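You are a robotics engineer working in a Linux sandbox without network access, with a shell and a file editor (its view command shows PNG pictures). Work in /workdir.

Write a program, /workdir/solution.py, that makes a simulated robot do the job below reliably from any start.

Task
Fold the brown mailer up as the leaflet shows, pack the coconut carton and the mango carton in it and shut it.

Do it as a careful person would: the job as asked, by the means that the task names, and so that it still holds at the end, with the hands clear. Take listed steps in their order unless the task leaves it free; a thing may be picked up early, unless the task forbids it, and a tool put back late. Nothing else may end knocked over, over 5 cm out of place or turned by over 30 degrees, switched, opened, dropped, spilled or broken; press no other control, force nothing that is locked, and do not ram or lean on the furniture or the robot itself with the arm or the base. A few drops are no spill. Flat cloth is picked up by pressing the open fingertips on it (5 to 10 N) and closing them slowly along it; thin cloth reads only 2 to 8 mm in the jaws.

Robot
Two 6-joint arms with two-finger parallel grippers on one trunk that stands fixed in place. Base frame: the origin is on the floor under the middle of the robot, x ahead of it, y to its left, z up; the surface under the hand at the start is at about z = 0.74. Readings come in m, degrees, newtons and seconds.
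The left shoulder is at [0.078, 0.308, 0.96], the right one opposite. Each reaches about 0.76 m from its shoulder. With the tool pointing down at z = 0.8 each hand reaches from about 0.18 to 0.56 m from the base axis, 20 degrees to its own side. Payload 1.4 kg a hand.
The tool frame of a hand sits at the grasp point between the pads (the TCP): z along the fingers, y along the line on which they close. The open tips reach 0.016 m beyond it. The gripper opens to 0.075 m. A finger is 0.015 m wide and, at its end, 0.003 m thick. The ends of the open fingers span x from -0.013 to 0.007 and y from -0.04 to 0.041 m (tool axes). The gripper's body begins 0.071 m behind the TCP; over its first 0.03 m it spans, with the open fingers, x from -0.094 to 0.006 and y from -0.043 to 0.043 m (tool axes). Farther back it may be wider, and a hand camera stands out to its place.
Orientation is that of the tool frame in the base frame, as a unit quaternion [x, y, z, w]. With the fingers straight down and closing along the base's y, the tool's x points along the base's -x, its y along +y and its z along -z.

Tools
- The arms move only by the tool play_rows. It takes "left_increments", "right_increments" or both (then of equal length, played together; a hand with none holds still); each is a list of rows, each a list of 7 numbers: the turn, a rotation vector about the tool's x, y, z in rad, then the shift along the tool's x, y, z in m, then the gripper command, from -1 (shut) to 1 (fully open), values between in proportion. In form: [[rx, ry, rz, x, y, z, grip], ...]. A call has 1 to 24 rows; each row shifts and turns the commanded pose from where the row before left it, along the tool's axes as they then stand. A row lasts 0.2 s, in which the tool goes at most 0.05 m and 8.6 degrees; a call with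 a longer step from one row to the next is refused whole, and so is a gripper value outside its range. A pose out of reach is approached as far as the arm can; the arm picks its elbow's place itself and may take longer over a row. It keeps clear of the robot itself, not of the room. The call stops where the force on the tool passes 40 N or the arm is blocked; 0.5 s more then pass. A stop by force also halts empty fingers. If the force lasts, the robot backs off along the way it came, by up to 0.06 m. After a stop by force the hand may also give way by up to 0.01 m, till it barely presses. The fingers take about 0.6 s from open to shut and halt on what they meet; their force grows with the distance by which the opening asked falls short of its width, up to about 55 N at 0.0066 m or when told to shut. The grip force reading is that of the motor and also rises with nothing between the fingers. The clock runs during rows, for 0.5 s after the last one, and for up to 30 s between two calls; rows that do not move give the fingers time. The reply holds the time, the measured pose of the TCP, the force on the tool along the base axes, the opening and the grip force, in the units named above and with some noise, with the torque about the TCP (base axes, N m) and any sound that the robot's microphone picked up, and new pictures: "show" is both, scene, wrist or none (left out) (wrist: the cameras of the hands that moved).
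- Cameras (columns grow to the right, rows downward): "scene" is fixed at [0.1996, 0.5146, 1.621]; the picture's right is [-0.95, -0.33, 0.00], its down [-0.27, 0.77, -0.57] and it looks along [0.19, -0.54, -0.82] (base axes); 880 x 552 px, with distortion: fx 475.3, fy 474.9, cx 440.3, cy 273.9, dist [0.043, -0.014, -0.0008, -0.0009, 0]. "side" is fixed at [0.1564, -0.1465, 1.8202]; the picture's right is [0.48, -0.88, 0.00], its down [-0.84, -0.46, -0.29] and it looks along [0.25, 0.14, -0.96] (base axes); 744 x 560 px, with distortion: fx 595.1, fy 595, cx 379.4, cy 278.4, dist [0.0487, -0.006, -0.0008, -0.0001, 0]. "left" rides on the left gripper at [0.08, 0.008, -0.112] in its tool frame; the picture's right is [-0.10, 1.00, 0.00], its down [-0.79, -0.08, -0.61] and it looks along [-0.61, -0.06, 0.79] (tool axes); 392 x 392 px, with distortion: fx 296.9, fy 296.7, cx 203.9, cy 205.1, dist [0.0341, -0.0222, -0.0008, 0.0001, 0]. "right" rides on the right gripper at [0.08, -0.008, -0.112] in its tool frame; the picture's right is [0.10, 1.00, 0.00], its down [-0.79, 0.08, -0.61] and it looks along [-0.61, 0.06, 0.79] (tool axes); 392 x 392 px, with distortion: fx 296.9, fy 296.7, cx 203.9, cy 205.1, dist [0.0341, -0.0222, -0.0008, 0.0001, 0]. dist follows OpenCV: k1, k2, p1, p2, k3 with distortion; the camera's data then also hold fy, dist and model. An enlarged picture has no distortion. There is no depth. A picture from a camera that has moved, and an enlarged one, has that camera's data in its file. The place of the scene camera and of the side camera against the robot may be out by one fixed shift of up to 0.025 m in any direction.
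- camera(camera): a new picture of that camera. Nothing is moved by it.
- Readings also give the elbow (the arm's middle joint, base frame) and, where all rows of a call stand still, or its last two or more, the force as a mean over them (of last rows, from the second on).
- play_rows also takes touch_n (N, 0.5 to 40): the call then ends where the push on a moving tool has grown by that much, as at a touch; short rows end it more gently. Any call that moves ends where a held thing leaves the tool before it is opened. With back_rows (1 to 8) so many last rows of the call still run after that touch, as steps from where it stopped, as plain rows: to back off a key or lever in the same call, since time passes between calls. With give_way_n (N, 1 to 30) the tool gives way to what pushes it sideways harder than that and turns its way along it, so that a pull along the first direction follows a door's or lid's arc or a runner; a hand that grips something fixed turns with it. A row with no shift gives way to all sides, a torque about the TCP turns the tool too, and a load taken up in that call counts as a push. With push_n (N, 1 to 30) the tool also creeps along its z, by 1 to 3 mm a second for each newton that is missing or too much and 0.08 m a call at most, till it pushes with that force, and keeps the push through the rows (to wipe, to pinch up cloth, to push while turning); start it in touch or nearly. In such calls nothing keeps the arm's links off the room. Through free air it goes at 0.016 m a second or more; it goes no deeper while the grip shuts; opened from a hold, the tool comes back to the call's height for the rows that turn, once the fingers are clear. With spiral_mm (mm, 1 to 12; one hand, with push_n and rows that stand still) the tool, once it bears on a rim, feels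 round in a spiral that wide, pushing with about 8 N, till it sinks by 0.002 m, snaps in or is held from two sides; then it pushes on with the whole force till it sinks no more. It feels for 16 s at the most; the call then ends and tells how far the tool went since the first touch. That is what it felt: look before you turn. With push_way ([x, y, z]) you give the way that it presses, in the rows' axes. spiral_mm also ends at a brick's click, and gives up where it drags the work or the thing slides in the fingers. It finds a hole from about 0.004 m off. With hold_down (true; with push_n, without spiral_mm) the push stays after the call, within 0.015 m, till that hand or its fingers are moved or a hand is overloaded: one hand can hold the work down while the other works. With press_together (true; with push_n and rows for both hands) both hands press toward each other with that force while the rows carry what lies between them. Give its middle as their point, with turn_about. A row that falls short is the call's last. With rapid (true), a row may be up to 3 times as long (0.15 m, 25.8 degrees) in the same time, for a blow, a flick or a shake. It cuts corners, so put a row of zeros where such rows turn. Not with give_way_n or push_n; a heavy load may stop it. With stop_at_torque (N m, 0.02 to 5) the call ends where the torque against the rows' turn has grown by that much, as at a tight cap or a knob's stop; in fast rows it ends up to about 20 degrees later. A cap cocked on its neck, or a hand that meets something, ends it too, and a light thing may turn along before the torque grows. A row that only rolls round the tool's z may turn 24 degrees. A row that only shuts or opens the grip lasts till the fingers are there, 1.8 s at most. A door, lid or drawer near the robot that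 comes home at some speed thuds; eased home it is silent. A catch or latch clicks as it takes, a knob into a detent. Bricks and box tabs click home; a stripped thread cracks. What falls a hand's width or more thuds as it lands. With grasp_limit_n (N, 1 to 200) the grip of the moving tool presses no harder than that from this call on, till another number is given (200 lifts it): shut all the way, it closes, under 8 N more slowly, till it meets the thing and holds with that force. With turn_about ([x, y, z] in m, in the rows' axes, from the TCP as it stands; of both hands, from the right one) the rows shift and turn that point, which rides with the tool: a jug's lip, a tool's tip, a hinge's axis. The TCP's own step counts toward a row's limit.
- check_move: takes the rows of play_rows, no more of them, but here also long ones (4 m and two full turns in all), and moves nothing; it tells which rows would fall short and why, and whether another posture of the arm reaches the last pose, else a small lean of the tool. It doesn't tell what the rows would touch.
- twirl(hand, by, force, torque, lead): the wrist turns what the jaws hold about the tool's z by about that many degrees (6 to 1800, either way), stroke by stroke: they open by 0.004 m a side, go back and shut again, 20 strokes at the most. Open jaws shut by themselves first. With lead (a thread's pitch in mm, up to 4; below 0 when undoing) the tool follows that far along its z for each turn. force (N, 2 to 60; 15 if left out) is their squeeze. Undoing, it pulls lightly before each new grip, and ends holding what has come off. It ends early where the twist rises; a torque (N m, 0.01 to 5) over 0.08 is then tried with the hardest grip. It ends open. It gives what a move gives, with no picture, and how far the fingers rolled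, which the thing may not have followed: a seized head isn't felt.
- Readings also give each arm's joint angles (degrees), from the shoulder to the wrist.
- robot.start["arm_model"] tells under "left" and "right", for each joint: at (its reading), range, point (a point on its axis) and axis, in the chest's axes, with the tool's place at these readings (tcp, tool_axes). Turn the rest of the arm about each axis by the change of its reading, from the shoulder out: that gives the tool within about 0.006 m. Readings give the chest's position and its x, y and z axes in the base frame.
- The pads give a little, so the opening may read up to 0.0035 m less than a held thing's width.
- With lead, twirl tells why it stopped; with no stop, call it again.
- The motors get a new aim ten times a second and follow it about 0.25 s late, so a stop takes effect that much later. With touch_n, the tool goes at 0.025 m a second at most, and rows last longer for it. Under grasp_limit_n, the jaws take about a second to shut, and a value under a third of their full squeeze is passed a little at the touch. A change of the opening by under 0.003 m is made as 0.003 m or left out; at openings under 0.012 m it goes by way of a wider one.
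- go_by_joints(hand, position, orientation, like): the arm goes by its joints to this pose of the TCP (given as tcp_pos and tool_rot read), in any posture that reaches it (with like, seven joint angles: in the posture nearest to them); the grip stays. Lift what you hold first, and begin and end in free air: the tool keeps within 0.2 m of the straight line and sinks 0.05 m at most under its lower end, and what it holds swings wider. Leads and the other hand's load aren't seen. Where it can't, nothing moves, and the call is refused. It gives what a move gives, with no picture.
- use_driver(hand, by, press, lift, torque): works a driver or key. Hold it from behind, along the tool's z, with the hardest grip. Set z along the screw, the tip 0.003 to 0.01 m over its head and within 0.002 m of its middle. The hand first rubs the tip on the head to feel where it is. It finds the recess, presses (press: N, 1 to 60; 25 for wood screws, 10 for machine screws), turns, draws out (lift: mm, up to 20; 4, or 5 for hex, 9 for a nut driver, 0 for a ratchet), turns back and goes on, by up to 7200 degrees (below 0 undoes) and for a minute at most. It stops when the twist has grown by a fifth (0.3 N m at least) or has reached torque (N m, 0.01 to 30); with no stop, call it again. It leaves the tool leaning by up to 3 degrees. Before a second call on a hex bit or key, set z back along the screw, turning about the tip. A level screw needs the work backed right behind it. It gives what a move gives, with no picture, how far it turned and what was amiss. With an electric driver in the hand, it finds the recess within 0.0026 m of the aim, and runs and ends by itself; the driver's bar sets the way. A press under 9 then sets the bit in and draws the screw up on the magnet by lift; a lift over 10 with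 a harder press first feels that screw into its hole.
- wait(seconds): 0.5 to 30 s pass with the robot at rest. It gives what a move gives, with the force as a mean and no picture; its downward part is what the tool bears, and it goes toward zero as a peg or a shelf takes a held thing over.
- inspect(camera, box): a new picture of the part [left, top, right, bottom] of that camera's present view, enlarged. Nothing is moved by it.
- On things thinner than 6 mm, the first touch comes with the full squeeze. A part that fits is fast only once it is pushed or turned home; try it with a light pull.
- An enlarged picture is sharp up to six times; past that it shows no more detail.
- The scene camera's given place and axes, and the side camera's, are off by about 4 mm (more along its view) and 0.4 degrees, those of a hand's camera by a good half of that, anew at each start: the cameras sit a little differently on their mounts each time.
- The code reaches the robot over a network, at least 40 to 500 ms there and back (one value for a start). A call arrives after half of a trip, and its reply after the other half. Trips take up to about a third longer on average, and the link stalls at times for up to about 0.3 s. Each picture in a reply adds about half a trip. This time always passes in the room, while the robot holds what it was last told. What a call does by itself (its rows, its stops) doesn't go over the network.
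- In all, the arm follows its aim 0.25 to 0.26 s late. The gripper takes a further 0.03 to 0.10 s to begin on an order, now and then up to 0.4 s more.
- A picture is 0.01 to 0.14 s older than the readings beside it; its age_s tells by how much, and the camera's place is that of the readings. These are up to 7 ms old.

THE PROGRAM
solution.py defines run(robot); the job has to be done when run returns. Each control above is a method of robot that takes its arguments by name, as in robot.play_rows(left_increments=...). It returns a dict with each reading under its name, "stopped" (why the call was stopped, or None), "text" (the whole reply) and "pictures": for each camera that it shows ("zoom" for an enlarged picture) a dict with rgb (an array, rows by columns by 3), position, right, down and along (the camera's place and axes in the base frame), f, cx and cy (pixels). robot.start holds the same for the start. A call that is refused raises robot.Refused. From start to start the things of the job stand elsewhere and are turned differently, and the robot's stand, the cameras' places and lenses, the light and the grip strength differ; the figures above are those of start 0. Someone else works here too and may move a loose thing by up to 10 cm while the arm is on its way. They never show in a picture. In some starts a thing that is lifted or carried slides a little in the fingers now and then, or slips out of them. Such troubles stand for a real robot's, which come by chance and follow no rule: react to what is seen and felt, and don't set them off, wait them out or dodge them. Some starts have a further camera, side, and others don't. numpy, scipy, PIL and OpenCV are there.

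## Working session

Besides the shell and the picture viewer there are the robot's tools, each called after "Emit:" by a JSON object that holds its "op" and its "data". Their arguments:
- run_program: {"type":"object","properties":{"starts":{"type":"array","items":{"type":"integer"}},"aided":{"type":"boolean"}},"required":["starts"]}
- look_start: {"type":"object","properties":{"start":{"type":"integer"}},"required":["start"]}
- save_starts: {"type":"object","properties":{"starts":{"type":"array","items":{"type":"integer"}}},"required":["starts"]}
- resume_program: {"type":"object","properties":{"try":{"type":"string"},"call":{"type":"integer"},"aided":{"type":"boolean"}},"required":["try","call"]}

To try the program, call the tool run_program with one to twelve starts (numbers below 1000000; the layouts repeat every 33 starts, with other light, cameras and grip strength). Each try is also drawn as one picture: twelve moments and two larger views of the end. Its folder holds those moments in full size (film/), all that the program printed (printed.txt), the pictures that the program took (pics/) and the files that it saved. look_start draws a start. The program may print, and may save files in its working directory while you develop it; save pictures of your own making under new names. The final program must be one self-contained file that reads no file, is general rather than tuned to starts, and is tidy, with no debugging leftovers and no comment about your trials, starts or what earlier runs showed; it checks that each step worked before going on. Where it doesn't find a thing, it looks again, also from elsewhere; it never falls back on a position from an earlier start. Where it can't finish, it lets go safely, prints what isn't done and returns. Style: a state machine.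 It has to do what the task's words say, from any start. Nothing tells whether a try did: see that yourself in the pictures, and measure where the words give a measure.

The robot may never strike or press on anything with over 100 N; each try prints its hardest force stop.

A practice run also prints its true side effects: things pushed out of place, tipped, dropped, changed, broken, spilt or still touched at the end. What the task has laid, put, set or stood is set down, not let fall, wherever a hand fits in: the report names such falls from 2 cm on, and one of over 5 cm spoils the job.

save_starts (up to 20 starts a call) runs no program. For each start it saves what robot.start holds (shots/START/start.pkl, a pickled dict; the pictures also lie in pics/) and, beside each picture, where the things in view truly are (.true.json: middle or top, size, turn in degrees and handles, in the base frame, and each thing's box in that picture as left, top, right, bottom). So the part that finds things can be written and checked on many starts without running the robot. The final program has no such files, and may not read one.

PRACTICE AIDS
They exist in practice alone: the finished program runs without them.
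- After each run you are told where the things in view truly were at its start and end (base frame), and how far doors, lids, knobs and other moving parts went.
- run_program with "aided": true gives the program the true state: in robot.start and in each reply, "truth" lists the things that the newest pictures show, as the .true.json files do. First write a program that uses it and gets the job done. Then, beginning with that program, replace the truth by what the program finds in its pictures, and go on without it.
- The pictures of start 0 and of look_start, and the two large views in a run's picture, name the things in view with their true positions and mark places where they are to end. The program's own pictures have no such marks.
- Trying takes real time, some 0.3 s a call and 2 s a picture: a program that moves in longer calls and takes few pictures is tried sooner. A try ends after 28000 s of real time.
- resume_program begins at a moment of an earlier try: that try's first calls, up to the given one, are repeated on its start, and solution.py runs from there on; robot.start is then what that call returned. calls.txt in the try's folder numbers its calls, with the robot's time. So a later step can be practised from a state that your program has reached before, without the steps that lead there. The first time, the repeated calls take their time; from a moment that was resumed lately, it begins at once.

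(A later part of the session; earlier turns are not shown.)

```bash
cd /workdir && cat src/c_fold.py src/d_bench.py
```

```text
# ---------------------------------------------------------------- the mailer's creases

HINGE_Z = CARD / 2
WALL_V, WALL = 56.5, 63.5           # creases of the front and back wall; their height
EAR_U, EAR = 89.5, 53.0             # creases of the ears; their length
SIDE_U, SIDE = 93.2, 63.1           # creases of the outer side walls; their height
RIM, INNER = 6.7, 62.0              # width of a side wall's top; height of the inner wall
LID, TUCK = 109.7, 58.0             # lengths of the lid and its tuck flap
WING_U, WING = 82.0, 54.0           # creases of the lid's wings; their width
RIGHT, BACK = np.eye(3)[:2]
PEEL_AXES, SPAN = attitude(270, 14, 0), 32.0        # of a hand that lifts a flap


class Crease:
    """A fold line: a point on it, the way its flap lies at 0 degrees, and the way it rises."""

    def __init__(self, point, out, rise):
        self.point, self.out, self.rise = (np.array(each, float) for each in (point, out, rise))

    def along(self, angle):
        return self.out * cosd(angle) + self.rise * sind(angle)

    def at(self, radius, angle, behind=0.0):
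        """A point so far out on the flap, and so far behind its middle plane."""
        return self.point + radius * self.along(angle) - behind * self.along(angle + 90)

    def beside(self, angle, radius, u):
        """The crease of a flap on this one's side edge."""
        return Crease([u, *self.at(radius, angle)[1:]], RIGHT, self.along(angle + 90))

    def astride(self, angle, camera):
        """Tool axes that point down this flap, with the camera toward one end of the crease."""
        z, x = -self.along(angle), np.cross(self.out, self.rise)
        x = x * np.sign(x @ camera)
        return np.stack([x, np.cross(z, x), z], axis=1)


FRONT_WALL = Crease([0, -WALL_V, HINGE_Z], -BACK, UP)
BACK_WALL = Crease([0, WALL_V, HINGE_Z], BACK, UP)
OUTER_WALL = Crease([SIDE_U, 0, HINGE_Z], RIGHT, UP)
LID_HINGE = Crease(BACK_WALL.at(62.9, 90), UP, -BACK)


def inner_wall(outer, rim, v):
    """The inner wall's crease, with the outer wall at one angle and its top at another to it."""
    point = OUTER_WALL.at(SIDE, outer) + RIM * OUTER_WALL.along(outer + rim)
    return Crease(point + v * BACK, RIGHT, UP)


def tuck_flap(lid, u):
    """The tuck flap's crease, with the lid so far from upright."""
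    return Crease(LID_HINGE.at(LID, lid) + u * RIGHT, UP, -BACK)


def arc(first, last, step=8.0):
    return np.linspace(first, last, int(abs(last - first) / step) + 2)


class Hand:
    """An arm in the mailer's frame, mirrored so that u grows toward that arm's own side."""

    def __init__(self, arm, box):
        self.arm, self.box = arm, box
        self.mirror = np.array([arm.side, 1.0, 1.0])

    def vector(self, direction):
        return self.box.axes @ (self.mirror * direction)

    def pose(self, point, axes, opening=0.0, finger=None, force=None):
        """The pose with the fingertips at a point; with finger, only the one on that side."""
        x, z = self.vector(axes[:, 0]), self.vector(axes[:, 2])
        y = np.cross(z, x)
        tip = self.box.world(self.mirror * point)
        if finger is not None:
            tip = tip - y * np.sign(y @ self.vector(finger)) * opening / 2
        pose = self.arm.clear_of_slab(Pose(tip, np.stack([x, y, z], axis=1), opening))
        return pose if force is None else self.arm.exerting(pose, self.vector(force))

    def place(self, finger=None):
        """Where the fingertips are; with finger, only the one on that side."""
        tip, axes = self.arm.pose()[:2]
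        if finger is not None:
            tip = tip + axes[:, 1] * np.sign(axes[:, 1] @ self.vector(finger)) * self.arm.gap() / 2
        return self.mirror * self.box.local(tip)

    def axes(self):
        x, _, z = (self.mirror[:, None] * (self.box.axes.T @ self.arm.target().axes)).T
        return np.stack([x, np.cross(z, x), z], axis=1)

    def go(self, point, axes, opening=0.0, finger=None, step=30.0, rest=0):
        return self.arm.swing(self.pose(point, axes, opening, finger), step, rest)

    def look_from(self, place):
        self.arm.swing(self.arm.within_reach(self.pose(place[:3], attitude(*place[3:]), OPEN)), 30, 2)

    def arrive(self, way, within=1.5):
        """Goes to the first pose in free air, then exactly to the last."""
        self.arm.swing(way[0])
        self.arm.learn()
        self.arm.follow(way[1:], step=20, rest=1)
        self.arm.settle(within)

    def come_down(self, point, axes, opening=0.0, finger=None, over=95.0):
        self.arrive([self.pose([*point[:2], z], axes, opening, finger) for z in (max(over, point[2]), point[2])])

    def rise(self, to=100.0):
        self.arm.shift(UP * max(0.0, to - self.place()[2]))

    def feel(self, point, axes, opening=0.0, finger=None):
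        """Sets a fingertip down on what lies flat at a point; tells at what height that is."""
        with suppress(Blocked):
            self.go(np.array(point) - 5 * UP, axes, opening, finger, step=4, rest=2)
        return self.place(finger)[2]

    def press(self, u, v, axes, force=23.0):
        """Holds the mailer's floor down with the closed fingertips."""
        self.come_down([u, v, 14], axes)
        level = self.feel([u, v, CARD], axes)
        self.arm.follow([self.pose([u, v, level], axes, force=-0.8 * force * UP)], step=4)
        self.arm.hold_down(force)

    def peel(self, crease, length, push, height):
        """Bends a flap up off the table by the friction of one finger's pad, pressed against its edge."""
        way = [(length + 3, 0), (length - 15, 0)]
        way += [(np.sqrt(length ** 2 - lift ** 2) - push, lift) for lift in (1, 3, 5, 7, *np.arange(9, height + 1, 3))]
        self.go(crease.at(length - 10, 0, -100), PEEL_AXES, SPAN, step=40)
        for beyond, depth in ((7, 1.5), (11, 3.5), (11, 0.5)):
            self.come_down(crease.at(length + beyond, 0, -10), PEEL_AXES, SPAN, crease.out, over=40)
            level = self.feel(crease.at(length + beyond, 0, HINGE_Z), PEEL_AXES, SPAN, crease.out) - HINGE_Z - depth
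            poses = [self.pose(crease.at(radius, 0, -level - lift), PEEL_AXES, SPAN, crease.out) for radius, lift in way]
            self.arm.follow(poses, step=4, rest=4)
            if (self.arm.pose().tip - poses[-1].tip) @ self.vector(crease.out) > 7:
                return

    def under(self, crease, radius, angle, behind):
        """The open hand astride a flap, with its lower finger so far behind it."""
        return self.pose(crease.at(radius, angle, behind), crease.astride(max(angle, 52), -BACK), SPAN, crease.out)

    def scoop(self, crease, length, angle):
        """Gets one finger under a flap that stands a little open, and swings it up between the jaws."""
        axes = crease.astride(min(angle, 52), -BACK)
        self.go(crease.at(length + 14, 0, -18), self.axes(), SPAN, crease.out, step=12)
        self.come_down(crease.at(length + 8, 0, -10), axes, SPAN, crease.out, over=12)
        level = self.feel(crease.at(length + 8, 0, 0), axes, SPAN, crease.out) - HINGE_Z
        way = [self.pose(crease.at(radius, 0, -level - 1.5), axes, SPAN, crease.out) for radius in (length + 4, length - 12)]
        self.arm.follow(way + [self.under(crease, length - 14, each, 1) for each in arc(10, angle)], step=6)

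    def straddle(self, crease, length, now, angle):
        """Takes a flap that stands well open between the jaws, and swings it up to an angle."""
        outside = self.under(crease, length + 22, now, 9)
        self.arrive([outside.moved(70 * UP), outside], 2.5)
        way = [self.under(crease, length - 14, each, 1) for each in arc(now, max(now, angle))]
        self.arm.follow([self.under(crease, length - 14, now, 9)] + way, step=6)

    def raise_ear(self, ear, now):
        if now > 20:
            self.straddle(ear, EAR, now, 52)
        else:
            self.peel(ear, EAR, 25, 30)
            self.scoop(ear, EAR, 52)


# ---------------------------------------------------------------- the work place

# Places (u, v, z) and attitudes from which each hand's camera looks at the flat blank.
HIGH_LOOKS = ((110, 0, 150, 270, 0, 0), (60, -70, 110, 0, 12, 270), (130, 0, 110, 315, 30, 330), (20, 10, 120, 280, 0, 0))
LOW_LOOKS = ((30, -90, 70, 0, 12, 270), (40, -10, 70, 0, 15, 270), (100, -50, 60, 0, 45, 0), (130, 85, 60, 270, 12, 0),
             (90, 30, 70, 270, 40, 275), (215, 0, 60, 270, 12, 0), (130, 0, 80, 270, 60, 345), (80, 0, 70, 270, 25, 270),
             (20, 30, 80, 315, 0, 0))
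# Those from which it looks at the flaps while the walls are folded, and at the box that they make.
FLAP_LOOKS = ((140, -70, 140, 305, 0, 0), (170, -20, 150, 5, 0, 0))
BOX_LOOKS = ((200, -30, 170, 350, 30, 0), (160, -60, 150, 310, 25, 330))
INSIDE_LOOK = (25, -12, 125, 0, 0, 0)
HUB = np.array([0.0, 50.0, 0.0])    # middle of the smallest circle round the blank
# Spots, clear of edges and creases, by which a fingertip can slide the blank.
DRAG_SPOTS = np.array([(side * u, v, 0) for side in (1, -1) for u, v in (
    (196, 24), (196, -24), (125, 30), (125, -30), (114, 88), (114, -88), (106, 182), (45, 256), (55, 200), (55, 148),
    (55, 88), (55, 0), (55, -88))], float)
HAND_BOXES = np.array([((-94, -50, -220), (30, 50, -45)), ((-50, -48, -45), (7, 48, 0)), ((6, -25, -160), (104, 25, -115))])
# Ways to take a carton: lean of the hand along it, tilt across it, skew against it.
PLAIN_GRASPS = [(lean, 0, 0) for lean in (0, 12, 24, 36)]
ANY_GRASPS = [(lean, tilt, skew) for lean in (0, 12, 24, 34, 42, -12, -24) for tilt in (0, 7, -7, 14, -14)
              for skew in (0, 15, -15, 28, -28)]


def grasp_axes(camera, lean, tilt):
    return spin(heading(camera), tilt) @ attitude(camera, lean, camera)


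def drag_pose(arm, tip):
    """The closed fingertips at a point; a hand that leant any further would jam when it is pushed along."""
    x, y, _ = shoulder_of(arm.side) - tip
    return Pose(tip, attitude(180, np.interp(np.hypot(x, y), (420, 470), (0, 7)), np.degrees(np.arctan2(y, x))))


def hand_room(pose, points):
    """How far the open hand keeps from these points."""
    local = (points - pose.tip) @ pose.axes
    return np.maximum(HAND_BOXES[:, :1] - local, local - HAND_BOXES[:, 1:]).max(axis=2).min(initial=99.0)


def distance(points, others):
    return cKDTree(others[:, :2]).query(points[:, :2])[0].min()


class Load(NamedTuple):
    """The carton that an arm holds, and the pose in which it was taken."""
    name: str
    arm: Arm
    taken: Pose


class Bench:
    """The robot and what it knows of the table: finds things, and lays them out for the work."""

    def __init__(self, robot):
        self.link = Link(robot)
        self.arms = [Arm(self.link, "left"), Arm(self.link, "right")]
        self.scene = self.table = self.box = self.station = self.load = None
        self.angles, self.cartons, self.trims = {}, {}, {}

    def hands(self, side=1):
        """The hand of that side, and the other."""
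        left, right = (Hand(arm, self.box) for arm in self.arms)
        return (right, left) if side > 0 else (left, right)

    def aside(self, arm, azimuth=100.0):
        """Swings an arm out to its side, where it hides nothing."""
        out = -arm.side * azimuth
        pose = Pose(shoulder_of(arm.side) + 260 * heading(out), attitude(out + 180), OPEN)
        if np.linalg.norm(arm.target().tip - pose.tip) > 30:
            self.lift(arm)
            arm.swing(pose, 45)

    def lift(self, arm, height=90.0):
        if arm.target().tip[2] < height - 10:
            arm.follow([arm.within_reach(arm.target().moved((height - arm.target().tip[2]) * UP))])

    def view(self, camera, trim=0.0):
        view = View(self.link.call("camera", camera=camera)["pictures"][camera])
        for arm in self.arms:
            if arm.name == camera:
                tip, axes = arm.reading()
                view.hide(tip + hand_shape(arm.gap()) @ axes.T, 9)
                view.camera = view.camera.moved(error_terms(arm.side, tip, axes) @ arm.model + trim, tip)
        if camera == "scene" and self.scene:
            view.camera = self.scene
        for arm in self.arms:
            if arm.name != camera:
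                tip, axes = arm.pose()[:2]
                view.hide_balls(arm_balls(arm.side, tip, axes))
                view.hide(tip + hand_shape(arm.gap()) @ axes.T, 8)
        return view

    def overview(self):
        for arm in self.arms:
            self.aside(arm)
        return self.view("scene")

    def spot_blank(self, view):
        """Where the scene picture shows the flat blank, and the camera's change that suits it there."""
        frame, _ = find(view, MAILER, {}, Frame(440, 0, 0), 280, 180)
        change, _, agree, seen = fit_outline(view, frame, frame.origin, np.zeros(6), SCENE_SPREAD, (8, 6, 4, 3))
        if agree < max(100, 0.7 * seen):
            raise Failed("the flat mailer isn't to be seen")
        return frame.moved(-change[3], -change[4], -np.degrees(change[2])), change[5]

    def calibrate(self, looks):
        """Learns the errors of both arms and of the scene camera from pictures of the flat blank."""
        before, _ = self.spot_blank(self.overview())
        calibration = Calibration(self.arms, before)
        stand = before if self.station else Frame(np.clip(before.x, 378, 430), np.clip(before.y, -70, 70), -90)
        for arm in self.arms:
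            hand, taken = Hand(arm, stand), 0
            for place in looks:
                hand.look_from(place)
                taken += calibration.add(arm, self.raw_view(arm), place)
            self.aside(arm)
            if taken < 0.6 * len(looks):
                raise Failed(f"the {arm.name} hand's camera doesn't show the flat mailer")
        view = self.view("scene")
        after, height = self.spot_blank(view)
        if np.linalg.norm(after.origin - before.origin) > 4 or abs(wrap(after.yaw - before.yaw)) > 1:
            raise Failed("the mailer has been moved")
        self.box, self.trims = calibration.frame, calibration.trims()
        change = np.r_[0, 0, np.radians(wrap(self.box.yaw - after.yaw)), self.box.origin - after.origin + height * UP]
        change = fit_outline(view, self.box, after.origin, change, SCENE_SPREAD, (6, 4, 3))[0]
        self.scene = view.camera = view.camera.moved(change, after.origin)
        return view

    def raw_view(self, arm):
        view = View(self.link.call("camera", camera=arm.name)["pictures"][arm.name])
        tip, axes = arm.reading()
        view.hide(tip + hand_shape(arm.gap()) @ axes.T, 9)
        return view

    def spot_carton(self, name, view, around=((480, 300), (480, -300)), reach=330):
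        frame, agree = max((find(view, CARTONS[name], {}, Frame(x, y, 0), reach, 90) for x, y in around),
                           key=lambda each: each[1])
        if agree > 0.66:
            self.cartons[name] = frame
        return agree > 0.66

    def look_for_carton(self, name, arm, x, y):
        """Looks at a place on the table with a hand's camera."""
        spot = np.array([x, y, 0.0])
        out = unit((spot - shoulder_of(arm.side)) * [1, 1, 0])
        self.aside(self.hands(-arm.side)[0].arm)
        self.lift(arm)
        arm.swing(arm.within_reach(Pose(spot - 70 * out + 100 * UP, attitude(np.degrees(np.arctan2(-out[1], -out[0]))), OPEN)), rest=2)
        return self.spot_carton(name, self.view(arm.name), [(x, y)], 150)

    def seek_carton(self, name):
        places = ((arm, x, -arm.side * y) for x, y in ((440, 400), (580, 400), (380, 230), (560, 230)) for arm in self.arms)
        if not (self.spot_carton(name, self.overview()) or any(self.look_for_carton(name, *place) for place in places)):
            raise Failed(f"the {name} carton isn't to be seen")

    def survey(self):
        """Finds the things, and the place where both hands reach the mailer best and the table has room for it."""
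        view = self.calibrate(HIGH_LOOKS)
        view.hide(MAILER.pieces(self.box), 6)
        for name, shape in CARTONS.items():
            if not self.spot_carton(name, view):
                self.seek_carton(name)
            view.hide(shape.pieces(self.cartons[name]), 6)
        self.table = Table(view)
        self.station = Frame(np.clip(min(max(378, self.table.near + 95), self.table.depth(0, 160) - 294), 355, 402), 0, -90)

    def grasp_of(self, carton, grasps):
        """The best of these ways to take a carton across its width: room, arm, pose, lean and tilt."""
        best, card = (-np.inf,), MAILER.rim(self.box, self.angles)
        card = card[card[:, 2] > 15]
        for lean, tilt, skew in sorted(grasps, key=lambda grasp: np.abs(grasp) @ [1, 3, 2]):
            for arm in self.arms:
                for camera in (carton.yaw + skew, carton.yaw + skew + 180):
                    pose = Pose(carton.origin + (8 + 0.5 * abs(tilt)) * UP, grasp_axes(camera, lean, tilt), OPEN)
                    over = pose.moved(45 * UP)
                    room = min(arm.room(pose), arm.room(over), hand_room(pose, card), hand_room(over, card),
                               self.table.room(pose.tip + HAND_CORNERS @ pose.axes.T), carton.y * -arm.side + 40)
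                    best = max(best, (room, arm, pose, lean, tilt), key=lambda each: each[0])
            if best[0] > 10:
                break
        return best

    def take(self, name, grasps):
        """Looks at a carton from close by and grips it; tells how the hand leans and tilts."""
        carton = self.cartons[name]
        if not self.look_for_carton(name, self.hands(-np.sign(carton.y))[0].arm, carton.x, carton.y):
            self.seek_carton(name)
        for _ in range(3):
            carton = self.cartons[name]
            room, arm, pose, lean, tilt = self.grasp_of(carton, grasps)
            if room < 1:
                raise Failed(f"the {name} carton is out of reach")
            self.aside(self.hands(-arm.side)[0].arm)
            self.lift(arm, 55)
            arm.swing(pose.moved(45 * UP), 25)
            arm.learn()
            arm.follow([pose.moved(26 * UP)], step=15, rest=1)
            arm.settle(2.0)
            if fit([self.view(arm.name)], CARTONS[name], carton, {}, 2.0, (8, 5, 3), share=0.0)[2] > 0.45:
                break
            self.lift(arm)
            self.seek_carton(name)
        arm.follow([pose], step=8, rest=1)
        arm.settle(3.0)
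        arm.grip(0, 8, grasp_limit_n=10)
        self.load = Load(name, arm, pose)
        self.check_load()
        return lean, tilt

    def check_load(self):
        name, arm, _ = self.load
        if not 38 < arm.gap() < 54:
            self.load = None
            raise Failed(f"the {name} carton isn't in the hand")

    def carry(self, pose, step=20.0):
        self.load.arm.swing(pose, step)
        self.check_load()

    def set_down(self, pose, opening=OPEN):
        """Lowers the carton from over its place till it rests there, and lets go of it."""
        arm = self.load.arm
        arm.learn()
        self.carry(pose.moved(28 * UP), 15)
        arm.settle(2.0)
        self.carry(pose.moved(10 * UP), 8)
        self.carry(pose.moved(-4 * UP), 4)
        arm.grip(opening, grasp_limit_n=200)
        self.load = None

    def put_back(self):
        """Sets the carton that a hand still holds down where it was taken."""
        arm, place = self.load.arm, self.load.taken._replace(opening=0.0)
        hand, now = self.hands(arm.side)[0], arm.target()._replace(opening=0.0)
        if np.linalg.norm(hand.place()[:2]) < 200:
            for u, v, z in ((hand.place()[0], -6, 104), (180, -20, 104), (270, -25, 46)):
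                self.carry(now._replace(tip=self.box.world(hand.mirror * (u, v, z))))
        self.carry(place.moved(38 * UP))
        self.set_down(place)

    def free_room(self, carton, swept):
        """How far a carton lies from the blank's way and from where the hands will work."""
        outline = CARTONS["mango"].rim(carton)
        return min(distance(outline, swept) - 20, np.linalg.norm(outline - self.station.origin, axis=1).min() - 300,
                   np.linalg.norm(outline - self.turning_place(), axis=1).min() - 265)

    def put_aside(self, name, swept):
        lean, tilt = self.take(name, ANY_GRASPS)
        _, arm, taken = self.load
        others = [CARTONS[other].rim(frame) for other, frame in self.cartons.items() if other != name]

        def pose_at(spot):
            return Pose(spot.origin + taken.tip[2] * UP, grasp_axes(spot.yaw, lean, tilt))

        def merit(spot):
            outline = CARTONS[name].rim(spot)
            room = min(self.free_room(spot, swept), self.table.margin(outline) - 15, 2 * arm.room(pose_at(spot)),
                       *(distance(outline, other) - 50 for other in others))
            return min(room, 25) - np.hypot(spot.x - 460, abs(spot.y) - 380) / 20

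        spot = max((Frame(x, -arm.side * y, 180 + arm.side * yaw) for x in range(340, 581, 40)
                    for y in range(350, 501, 30) for yaw in (0, -30, 30)), key=merit)
        self.carry(taken._replace(opening=0).moved(38 * UP), 12)
        self.carry(pose_at(spot).moved(38 * UP))
        self.set_down(pose_at(spot))
        self.cartons[name] = spot
        arm.shift(45 * UP, step=15)

    def turning_place(self):
        """Where the blank's hub can be while it is turned, with all of the blank on the table if that may be."""
        hubs = [np.array([x, self.station.y, 0]) for x in range(400, 501, 5)]
        return min(hubs, key=lambda hub: abs(hub[0] - max(430, self.table.near + 215))
                   + 5 * max(0.0, 262 - self.table.room(hub[None])))

    def slide(self, goal, share, turn):
        """The frames in which the blank's hub goes a share of the way to a goal while it turns."""
        hub, frames = self.box.world(HUB), []
        for done in np.linspace(0, 1, 13):
            yaw = self.box.yaw + done * turn
            middle = hub + (goal - hub) * share * min(1, done * (1 + abs(turn) / 70))
            frames.append(Frame(*(middle - spin(UP, yaw) @ HUB)[:2], yaw))
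        return frames

    def plan_drag(self):
        """The frames of the longest next slide toward the station, and the spot for each hand that takes part."""
        turn = wrap(self.station.yaw - self.box.yaw)
        goal = self.station.world(HUB) if abs(turn) < 30 else self.turning_place()
        way = np.linalg.norm(goal - self.box.world(HUB))
        slides = [(share, part * np.clip(turn, -70, 70)) for share in (1, 0.6, 0.3) for part in (1, 0.75, 0.5, 0.25, 0)]
        for share, part in sorted(slides, key=lambda each: -each[0] * way - 2 * abs(each[1])):
            frames = self.slide(goal, share, part)
            paths = np.array([frame.world(DRAG_SPOTS) for frame in frames])
            left, right = (np.minimum(paths[..., 0] - max(self.table.near + 18, 283), 492 - np.linalg.norm(
                (paths - shoulder_of(arm.side))[..., :2], axis=-1)).min(axis=0) for arm in self.arms)
            apart = (paths[:, :, None, 1] - paths[:, None, :, 1]).min(axis=0) - 195
            room = np.minimum(np.minimum.outer(left, right), apart)
            if room.max() > 0:
                merit = np.where(room > 0, np.minimum(room, 30) + apart / 10, 0)
                return frames, dict(zip(self.arms, DRAG_SPOTS[list(np.unravel_index(merit.argmax(), merit.shape))]))
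        arm, frames = self.hands(-np.sign(self.box.world(HUB)[1]))[0].arm, self.slide(goal, 0.6, 0)
        if min(arm.room(drag_pose(arm, frame.world(HUB))) for frame in frames) < 3:
            raise Failed("the mailer is out of reach")
        return frames, {arm: HUB - 12 * BACK}

    def drag(self, frames, spots, force=10.0):
        """Slides the flat blank through the frames with each hand's fingertips pressed on a spot of it."""
        ways = {}
        for arm, spot in spots.items():
            poses = [drag_pose(arm, frame.world(spot) + CARD * UP) for frame in frames]
            arm.swing(poses[0].moved(55 * UP))
            arm.learn()
            arm.follow([poses[0].moved(20 * UP)], rest=1)
            arm.learn(5.0)
            pulls = [arm.exerting(pose, force * (0.6 * unit(pose.tip - last.tip + 1e-6) - 0.8 * UP))
                     for last, pose in zip(poses, poses[1:])]
            ways[arm] = [arm.exerting(poses[0], -0.8 * force * UP)] * 6 + pulls + pulls[-1:] * 2
            ways[arm] += [arm.exerting(poses[-1], -0.8 * force * UP)]
        self.link.play({arm: arm.rows([way[0]._replace(strain=np.zeros(6))], 0, 3) for arm, way in ways.items()})
        steady = {arm: arm.steady for arm in ways}
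        with suppress(Blocked):
            if not self.link.play({arm: arm.rows(way, 0, 1) for arm, way in ways.items()}, push_n=force):
                for arm in ways:
                    arm.stay_on_line(arm.aim, arm.sent, -UP, force / STIFFNESS)
        for arm in ways:
            arm.steady = steady[arm]
        self.link.play({arm: arm.rows([arm.target().moved(50 * UP)], 0, 4) for arm in ways})

    def in_place(self, slack=0.0):
        x, y, _ = self.box.origin - self.station.origin
        turn = wrap(self.box.yaw - self.station.yaw)
        return -5 - slack < x < 8 + slack and abs(y) < 15 + slack and abs(turn) < 3 + slack / 3

    def lay_out(self):
        """Brings the blank to the station, with the cartons out of the way."""
        for _ in range(16):
            view = self.overview()
            self.box, _ = self.spot_blank(view)
            for name in CARTONS:
                self.spot_carton(name, view)
            frames, spots = ([self.box], None) if self.in_place() else self.plan_drag()
            swept = np.concatenate([MAILER.rim(frame) for frame in frames])
            in_way = [name for name, carton in self.cartons.items()
                      if self.free_room(carton, swept) < 0 or self.grasp_of(carton, PLAIN_GRASPS)[0] < 6]
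            if in_way:
                self.put_aside(in_way[0], swept)
            elif spots:
                self.drag(frames, spots)
            else:
                return
        raise Failed("the mailer can't be brought into place")

    def measure(self):
        """Calibrates again at the station, in the postures of the work."""
        self.calibrate(FLAP_LOOKS + LOW_LOOKS + BOX_LOOKS)
        if not self.in_place(9):
            raise Failed("the mailer isn't in its place")

    def angle(self, name, side=0):
        return self.angles.get((name, side), 0.0)

    def look(self, side, moved):
        """A hand's camera tells where the mailer is and how some creases stand; each has the angle expected, or None."""
        hand, views = self.hands(side)[0], []
        for place in BOX_LOOKS if self.angle("inner", -1) > 75 else FLAP_LOOKS:
            hand.look_from(place)
            views.append(self.view(hand.arm.name, self.trims.get((hand.arm.name, place), 0.0)))
        expected = self.angles | {key: angle for key, angle in moved.items() if angle is not None}
        frame, angles, agree = read_mailer(views, self.box, expected, list(moved))
        for view in views:
            for guess in (expected, self.angles):
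                if agree < 0.55:
                    other = read_mailer(views, find(view, MAILER, guess, self.box, 120, 30)[0], guess, list(moved))
                    frame, angles, agree = max((frame, angles, agree), other, key=lambda each: each[2])
        if agree < 0.45:
            raise Failed("the mailer isn't to be seen where it was")
        shift = np.linalg.norm(frame.origin - self.box.origin)
        self.box, self.angles = frame, angles
        if shift > 25:
            self.look(side, dict.fromkeys(moved))
```

```bash
cd /workdir && sed -n 1,330p src/e_job.py
```

```text
# ---------------------------------------------------------------- the job

ROLL_AXES, ROLL_V = attitude(270, 45, 270), 23.0    # the hand leans clear of the upright lid
JAW_ROOT = np.array([6.5, 0.0, -73.0])              # where the jaws cross, from the fingertips
# Where and how a hand bears on the mailer's floor while the other folds: u, v, lean, way of the lean.
FRONT_HOLD = (22, 28, 22, 0)
SIDE_HOLDS = {1: (55, 28, 10, 0), -1: (50, -28, 16, 270)}
SEAT = ((7, 21), (10, 24), (5, 21), (14, 28), (25, 21), (7, 21))
WORK_X = 368.0      # where both hands reach all of the mailer once its front wall is up
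# A side's creases with its tabs in their slots, and sprung back after it has been rolled in.
SQUARE = {"outer": 90.0, "rim": 90.0, "inner": 90.0, "front ear": 90.0, "back ear": 90.0}
SPRUNG = {"outer": 50.0, "rim": 50.0, "inner": 60.0}


class Job(Bench):
    """The steps of the work. A side is 1 for the right and -1 for the left, of the robot and of the mailer."""

    def __init__(self, robot):
        super().__init__(robot)
        self.holds, self.attempt = {}, 0

    # ---- holding the mailer

    def withdraw(self, side, opening):
        """Eases off, opens, and backs a hand out of the mailer to wait beside it."""
        hand, _ = self.hands(side)
        pose = hand.arm.target()._replace(strain=hand.arm.strain / 4)
        if np.linalg.norm(self.box.local(pose.tip)[:2]) < 260:
            with suppress(Blocked):
                hand.arm.follow([pose], step=6)
                hand.arm.grip(max(opening, pose.opening), grasp_limit_n=200)
            with suppress(Blocked):
                hand.arm.shift(np.clip(190 - pose.tip[2], 60, 100) * unit(UP - pose.axes[:, 2]), step=15)
        self.lift(hand.arm)
        hand.look_from(BOX_LOOKS[0])

    def let_go(self, *sides):
        for side in sides:
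            if side in self.holds:
                self.withdraw(side, SPAN if self.holds.pop(side) in ("back ear", "side wall", "front wall") else 0.0)

    def recover(self):
        """After a mishap: puts back what a hand carries, and gets both hands clear."""
        if self.load:
            with suppress(Failed):
                self.put_back()
        for side in sorted((1, -1), key=lambda side: side in self.holds):
            with suppress(Failed):
                if side in self.holds:
                    self.let_go(side)
                elif self.angles:
                    self.withdraw(side, OPEN if self.load else SPAN)
                else:
                    self.aside(self.hands(side)[0].arm)
        self.load = None

    def changes_hold(self, side, hold):
        """Tells whether a hand has yet to take this hold; if so, all others are given up."""
        if self.holds.get(side) == hold:
            return False
        self.let_go(1, -1)
        self.holds[side] = hold
        return True

    def hold_floor(self, side, spot):
        if self.changes_hold(side, spot):
            self.hands(side)[0].press(*spot[:2], attitude(270, *spot[2:]))
            self.look(-side, {("front ear", -side): None} if self.angles else {})

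    def hold_side_wall(self, side):
        if self.changes_hold(side, "side wall"):
            hand, _ = self.hands(side)
            over = hand.pose([SIDE_U - RIM / 2, ROLL_V, 30], ROLL_AXES, SPAN)
            hand.arrive([over.moved(hand.vector([0, -30, 85])), over], 2.0)
            self.bear_on_side(hand, 18, 14)
            hand.arm.grip(0, 3, grasp_limit_n=25)
            self.look(-side, {})

    def hold_front_wall(self, side, force=16.0):
        """Grips the front wall near one end and bears down on it."""
        if self.changes_hold(side, "front wall"):
            self.look(side, {})
            hand, _ = self.hands(side)
            grip = hand.pose([42, -WALL_V, 45], attitude(0, 45, 0), 34)
            hand.arrive([grip.moved(hand.vector([50, 0, 70])), grip.moved(hand.vector([24, 0, 28]))])
            hand.arm.follow([grip], step=8, rest=1)
            hand.arm.grip(0, 4, grasp_limit_n=200)
            hand.arm.follow([hand.arm.exerting(grip._replace(opening=0), -force * UP)], step=4, rest=2)
            self.look(-side, {})

    def hold_rim(self, side, force=18.0):
        """Bears down on a side wall's top, clear of the lid's way."""
        if self.changes_hold(side, "rim"):
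            self.look(side, {})
            hand, _ = self.hands(side)
            axes, spot = attitude(270, 35, 0), np.array([SIDE_U - 2, -12, SIDE + CARD])
            hand.go([150, -20, 150], axes)
            hand.come_down(spot + 8 * UP, axes, over=120)
            level = hand.feel(spot, axes)
            if level < spot[2] - 4:
                raise Failed("the fingertips missed the side wall's top")
            hand.arm.follow([hand.pose([*spot[:2], level], axes, force=-0.8 * force * UP)], step=4)
            hand.arm.hold_down(force)
            self.look(-side, {("lid", 0): None, ("tuck", 0): None})

    # ---- the front wall and the ears

    def start_front_wall(self):
        """Peels up the right front ear and lifts the front wall by it."""
        self.hold_floor(-1, FRONT_HOLD)
        hand, _ = self.hands(1)

        def pose(angle, opening, radius=26):
            ear = FRONT_WALL.beside(angle, 38, EAR_U)
            return hand.pose(ear.at(radius, 52), ear.astride(52, FRONT_WALL.along(angle)), opening)

        hand.raise_ear(FRONT_WALL.beside(0, 26, EAR_U), self.angle("front ear", 1))
        hand.arm.follow([pose(0, 12)], step=5)
        hand.arm.follow([pose(0, 0)], rest=3)
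        hand.arm.follow([pose(angle, 0) for angle in arc(0, 36 + 4 * self.attempt, 4)], rest=5)
        hand.arm.follow([pose(angle, 0) for angle in arc(36, 17, 6)] + [pose(17, 24)] * 2 + [pose(17, 24, 75)], step=12)
        hand.rise(70)

    def flatten_front_ear(self):
        """Presses the bent ear flat again, near its foot, where that leaves the wall standing."""
        self.hold_floor(-1, FRONT_HOLD)
        hand, _ = self.hands(1)
        ear, now = FRONT_WALL.beside(self.angle("front"), 13, EAR_U), self.angle("front ear", 1)
        hand.come_down(ear.at(42, max(45, now + 20)), PEEL_AXES, over=70)
        hand.go(ear.at(42, 0, 4), PEEL_AXES, step=5, rest=12)
        hand.rise(70)

    def bend_front_wall(self):
        """Pushes the front wall over with one finger's pad, so far that it will come back to upright."""
        self.hold_floor(-1, FRONT_HOLD)
        hand, _ = self.hands(1)
        crease, now = Crease([24, -WALL_V, HINGE_Z], -BACK, UP), self.angle("front")
        over = min(170, 152 + self.attempt * (now > 72) * np.clip((91 - now) / 0.63, 4, 14))

        def pose(angle, load=1.0, clear=0.0):
            axes = spin(RIGHT, 14) @ attitude(0, 36, 0)
            tip = crease.at(WALL, angle, 1) - 10 * crease.along(76) if angle < 76 else crease.at(WALL - 10, angle, 1)
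            force = 4.5 * crease.along(angle + 90) - np.interp(angle, (40, 76), (2, 0)) * crease.along(angle)
            tip[2] = max(tip[2], 5.5)
            return hand.pose(tip - clear * BACK, axes, np.interp(angle, (30, 90), (50, 30)), crease.out, load * force)

        start = pose(now, 0, 10)
        hand.arrive([start.moved((100 - start.tip[2]) * UP), start.moved(8 * UP)], 2.0)
        hand.arm.follow([start], step=4)
        for part in np.array_split(arc(now, over), 5):
            hand.arm.follow([pose(angle) for angle in part], step=6)
        self.link.call("wait", seconds=7)
        hand.arm.follow([pose(angle, np.interp(angle, (over * 0.7, over), (0, 1))) for angle in arc(over, over * 0.5)], step=8)
        hand.arm.shift(hand.vector([25, -4, 50]))

    def draw_nearer(self):
        """Slides the mailer toward the robot, now that its front wall no longer needs the table under it."""
        if self.box.x > WORK_X + 14:
            self.let_go(1, -1)
            way = np.linspace(0, 1, 7)[:, None] * [WORK_X - self.box.x, -self.box.y]
            self.drag([self.box.moved(*each) for each in way], {self.hands(1)[0].arm: 10 * BACK})
            self.box = self.box.moved(*way[-1])
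            self.look(1, {})
        if self.box.x > WORK_X + 18:
            raise Failed("the mailer won't slide")

    def turn_front_ear(self, side):
        """Pushes the ear round near its foot, where that doesn't tip the wall, far enough that it will stay."""
        self.hold_floor(-side, SIDE_HOLDS[side])
        hand, _ = self.hands(side)
        ear, first = FRONT_WALL.beside(self.angle("front") - 2, 8, EAR_U), max(self.angle("front ear", side) - 48, -68)
        over = 150 + 6 * self.attempt

        def pose(angle, load=0.0):
            axes = attitude(np.interp(angle, (30, 150), (205, 250)), 17, np.interp(angle, (0, 90, 150), (295, 355, 385)))
            tip = ear.at(39, angle, np.interp(angle, (0, 70), (4.5, 7.5)))
            return hand.pose([*tip[:2], np.interp(angle, (60, 150), (9, 7))], axes, force=load * ear.along(angle + 90))

        hand.arrive([pose(first).moved(80 * UP), pose(first)], 2.0)
        for part in np.array_split(arc(first + 10, over), 6):
            hand.arm.follow([pose(angle, 2.2) for angle in part], step=8)
        self.link.call("wait", seconds=6)
        hand.arm.follow([pose(angle) for angle in arc(over - 10, 72, 15)], step=12)
        hand.rise(85)

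    def turn_back_ear(self, side):
        """Turns the ear over like a page, far enough that it will stay upright."""
        self.hold_floor(-side, SIDE_HOLDS[side])
        hand, _ = self.hands(side)
        ear = BACK_WALL.beside(0, 30, EAR_U)

        def pose(angle, load):
            axes = attitude(270, np.interp(angle, (52, 85), (38, 12)), 0)
            return hand.pose(ear.at(44, angle, 1.3), axes, SPAN, RIGHT, load * ear.along(angle + 90))

        hand.raise_ear(ear, self.angle("back ear", side))
        hand.arm.follow([pose(angle, 1.8) for angle in arc(56, 150 + 4 * self.attempt)], step=8, rest=2)
        self.link.call("wait", seconds=6)
        hand.arm.follow([pose(angle, 0) for angle in arc(140, 80, 15)], step=12)
        hand.rise(70)

    # ---- the back wall and the side walls

    def bend_side(self, side, over=80.0):
        """Peels up a side strip and swings it nearly upright, so that it stays half up."""
        if side > 0:
            self.hold_floor(-1, SIDE_HOLDS[1])
        else:
            self.hold_side_wall(1)
        hand, _ = self.hands(side)
        outer, rim, inner = (self.angle(name, side) for name in ("outer", "rim", "inner"))

        def pose(outer, inner, load):
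            flap = inner_wall(outer, inner / 3, np.interp(outer, (10, 50), (-5, -14)))
            lean = np.interp(outer + inner, (52, 100), (38, 8))
            axes = spin(RIGHT, np.interp(outer, (10, 45), (0, 28))) @ attitude(270, lean, 0)
            return hand.pose(flap.at(46, outer + inner, 1.3), axes, SPAN, RIGHT, load * flap.along(outer + inner + 90))

        if outer + rim + inner > 20:
            hand.straddle(inner_wall(outer, rim, -5), INNER, outer + rim + inner, 26)
        else:
            hand.peel(inner_wall(0, 0, -5), INNER, 22, 48)
            hand.scoop(inner_wall(0, 0, -5), INNER, 26)
        hand.arm.stroke([pose(each, np.interp(each, (4, 20), (28, 35)), 1.0) for each in arc(max(outer, 4), over, 6)], 5, 10)
        self.link.call("wait", seconds=6)
        hand.arm.follow([pose(each, np.interp(each, (40, over), (8, 30)), 0) for each in arc(over - 6, 36, 10)], step=15)
        hand.rise(140)

    def raise_back_wall(self):
        """The left hand turns the back wall up by its ear, with new grips on the way, and keeps hold of it."""
        if self.holds.get(-1) == "back ear":
            return
        self.hold_floor(1, SIDE_HOLDS[-1])
        hand, _ = self.hands(-1)

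        def pose(angle, lean, opening=0.0, ear=76.0, lift=0.0, press=0.0):
            point = BACK_WALL.beside(angle, 40, EAR_U).at(31 + lift, ear)
            axes = spin(BACK_WALL.along(angle), 90 - ear) @ attitude(270, lean, 270)
            return hand.pose(point, axes, opening, force=-press * UP)

        def turn(start, end, lean):
            hand.arrive([pose(start, lean + 8, 46, 88, 55), pose(start, lean, 46, 88)], 2.0)
            hand.arm.follow([pose(start, lean, opening) for opening in (14, 0)], step=4, rest=4, grasp_limit_n=200)
            hand.arm.stroke([pose(angle, angle - start + lean) for angle in arc(start, end, 4)], 3, 6)

        hand.go([130, 40, 130], attitude(270))
        start = min(self.angle("back"), 70)
        while start < 33:
            end = start + 52
            rest = 0.63 * (end - 16)
            turn(start, end, 2)
            self.link.call("wait", seconds=6)
            hand.arm.follow([pose(angle, angle - start + 2) for angle in arc(end, rest + 3)], step=8)
            hand.arm.follow([pose(rest + 3, rest - start + 5, 46, ear) for ear in (76, 88)])
            start = rest
        turn(start, 89, start - 37)
        hand.arm.follow([pose(89, 52, press=6)], step=4, rest=2)
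        self.holds[-1], self.angles["back ear", -1] = "back ear", 76.0
        self.let_go(1)

    def nudge_front_wall(self):
        """Pushes the front wall upright from outside, as far as its ears let it."""
        hand, _ = self.hands(1)
        crease, axes = Crease([72, -WALL_V, HINGE_Z], -BACK, UP), attitude(215, 17, 330)
        hand.come_down(crease.at(52, 62), axes, over=110)
        hand.arm.follow([hand.pose(crease.at(52, angle, 4.5), axes, force=2 * BACK)
                         for angle in arc(70, 95 + 4 * self.attempt)], step=5, rest=3)
        hand.arm.follow([hand.pose(crease.at(52, 72, 4.5), axes)], step=6)
        hand.rise(110)

    def square_back_wall(self):
        """Turns the hand that holds the back wall about the wall's crease till the wall stands upright."""
        if self.holds.get(-1) != "back ear":
            raise Failed("the back wall isn't held")
        arm = self.hands(-1)[0].arm
        for _ in range(3):
            if abs(self.angle("back") - 88.5) < 2:
                return
            turn, hinge = spin(self.box.axes[:, 0], 88.5 - self.angle("back")), self.box.world(BACK_WALL.point)
            tip, axes = arm.target()[:2]
            arm.follow([Pose(hinge + turn @ (tip - hinge), turn @ axes, 0.0, arm.strain)], step=4, rest=2)
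            self.look(1, {("back", 0): 88.5})
        if abs(self.angle("back") - 88.5) > 4:
            raise Failed("the back wall won't stand upright")

    def roll_side(self, side):
        """One finger carries the inner wall over the ears and down; the other meets it outside the outer wall."""
        if side < 0:
            self.hold_side_wall(1)
        hand, _ = self.hands(side)
        now, clicks = min(self.angle("outer", side), 65), self.link.clicks

        def pose(outer, inner, load=0.0, drag=0.0):
            flap, angle = inner_wall(outer, inner / 2, ROLL_V), outer + inner
            tip = flap.at(INNER, angle) + flap.at(-17, max(angle, 90), 3.5) - flap.point
            opening = np.interp(inner, (100, 125), (OPEN, SIDE_U + 3 - tip[0]))
            return hand.pose(tip, ROLL_AXES, opening, -RIGHT, load * flap.along(angle + 90) - drag * UP)

        start = pose(now - 6, 16).moved(hand.vector(10 * RIGHT))
        hand.go([130, -30, 160], attitude(270, 30, 270), OPEN)
        hand.arrive([start.moved(60 * UP), start], 3.0)
        way = [pose(outer, np.interp(outer, (now, now + 15, 88), (18, 35, 40)), 1.0) for outer in arc(now, 88)]
        way += [pose(90, inner, np.interp(inner, (40, 110, 130), (1.5, 2.5, 0)), np.interp(inner, (110, 130), (0, 2.5)))
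                for inner in arc(46, 165)]
        self.angles |= {(name, side): angle for name, angle in SPRUNG.items()} | {("back", 0): 45.0 if side > 0 else 89.5}
        hand.arm.stroke(way, 9, 7, grasp_limit_n=25)
        self.seat_side(hand, clicks)
        self.holds[side] = "side wall"
        self.angles |= {(name, side): angle for name, angle in SQUARE.items()} | {("back", 0): 89.5, ("front", 0): 89.5}

    def bear_on_side(self, hand, force, opening, height=21.0):
        """Astride a side wall, presses its top with the root of the jaws."""
        pose = hand.pose([SIDE_U - RIM / 2, ROLL_V, height], ROLL_AXES, opening)
        with suppress(Blocked):
            hand.arm.follow([hand.arm.exerting(pose, -force * UP, JAW_ROOT)], step=6, rest=2)

    def seat_side(self, hand, clicks):
        """Squeezes the rolled wall just so far that its tabs stand over their slots, and presses till both click."""
        arm = hand.arm
        for squeeze, height in SEAT:
            self.bear_on_side(hand, 3, 17, height)
            arm.grip(0, 8, grasp_limit_n=squeeze)
            for force in (15, 26, 32, 32, 32, 32):
                self.bear_on_side(hand, force, 0, height)
                if self.link.clicks >= clicks + 2 or arm.gap() > 12:
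                    break
                height -= np.clip((force - arm.force()[2]) / 2.5, -3, 5)
            self.bear_on_side(hand, force, 14, height)
```

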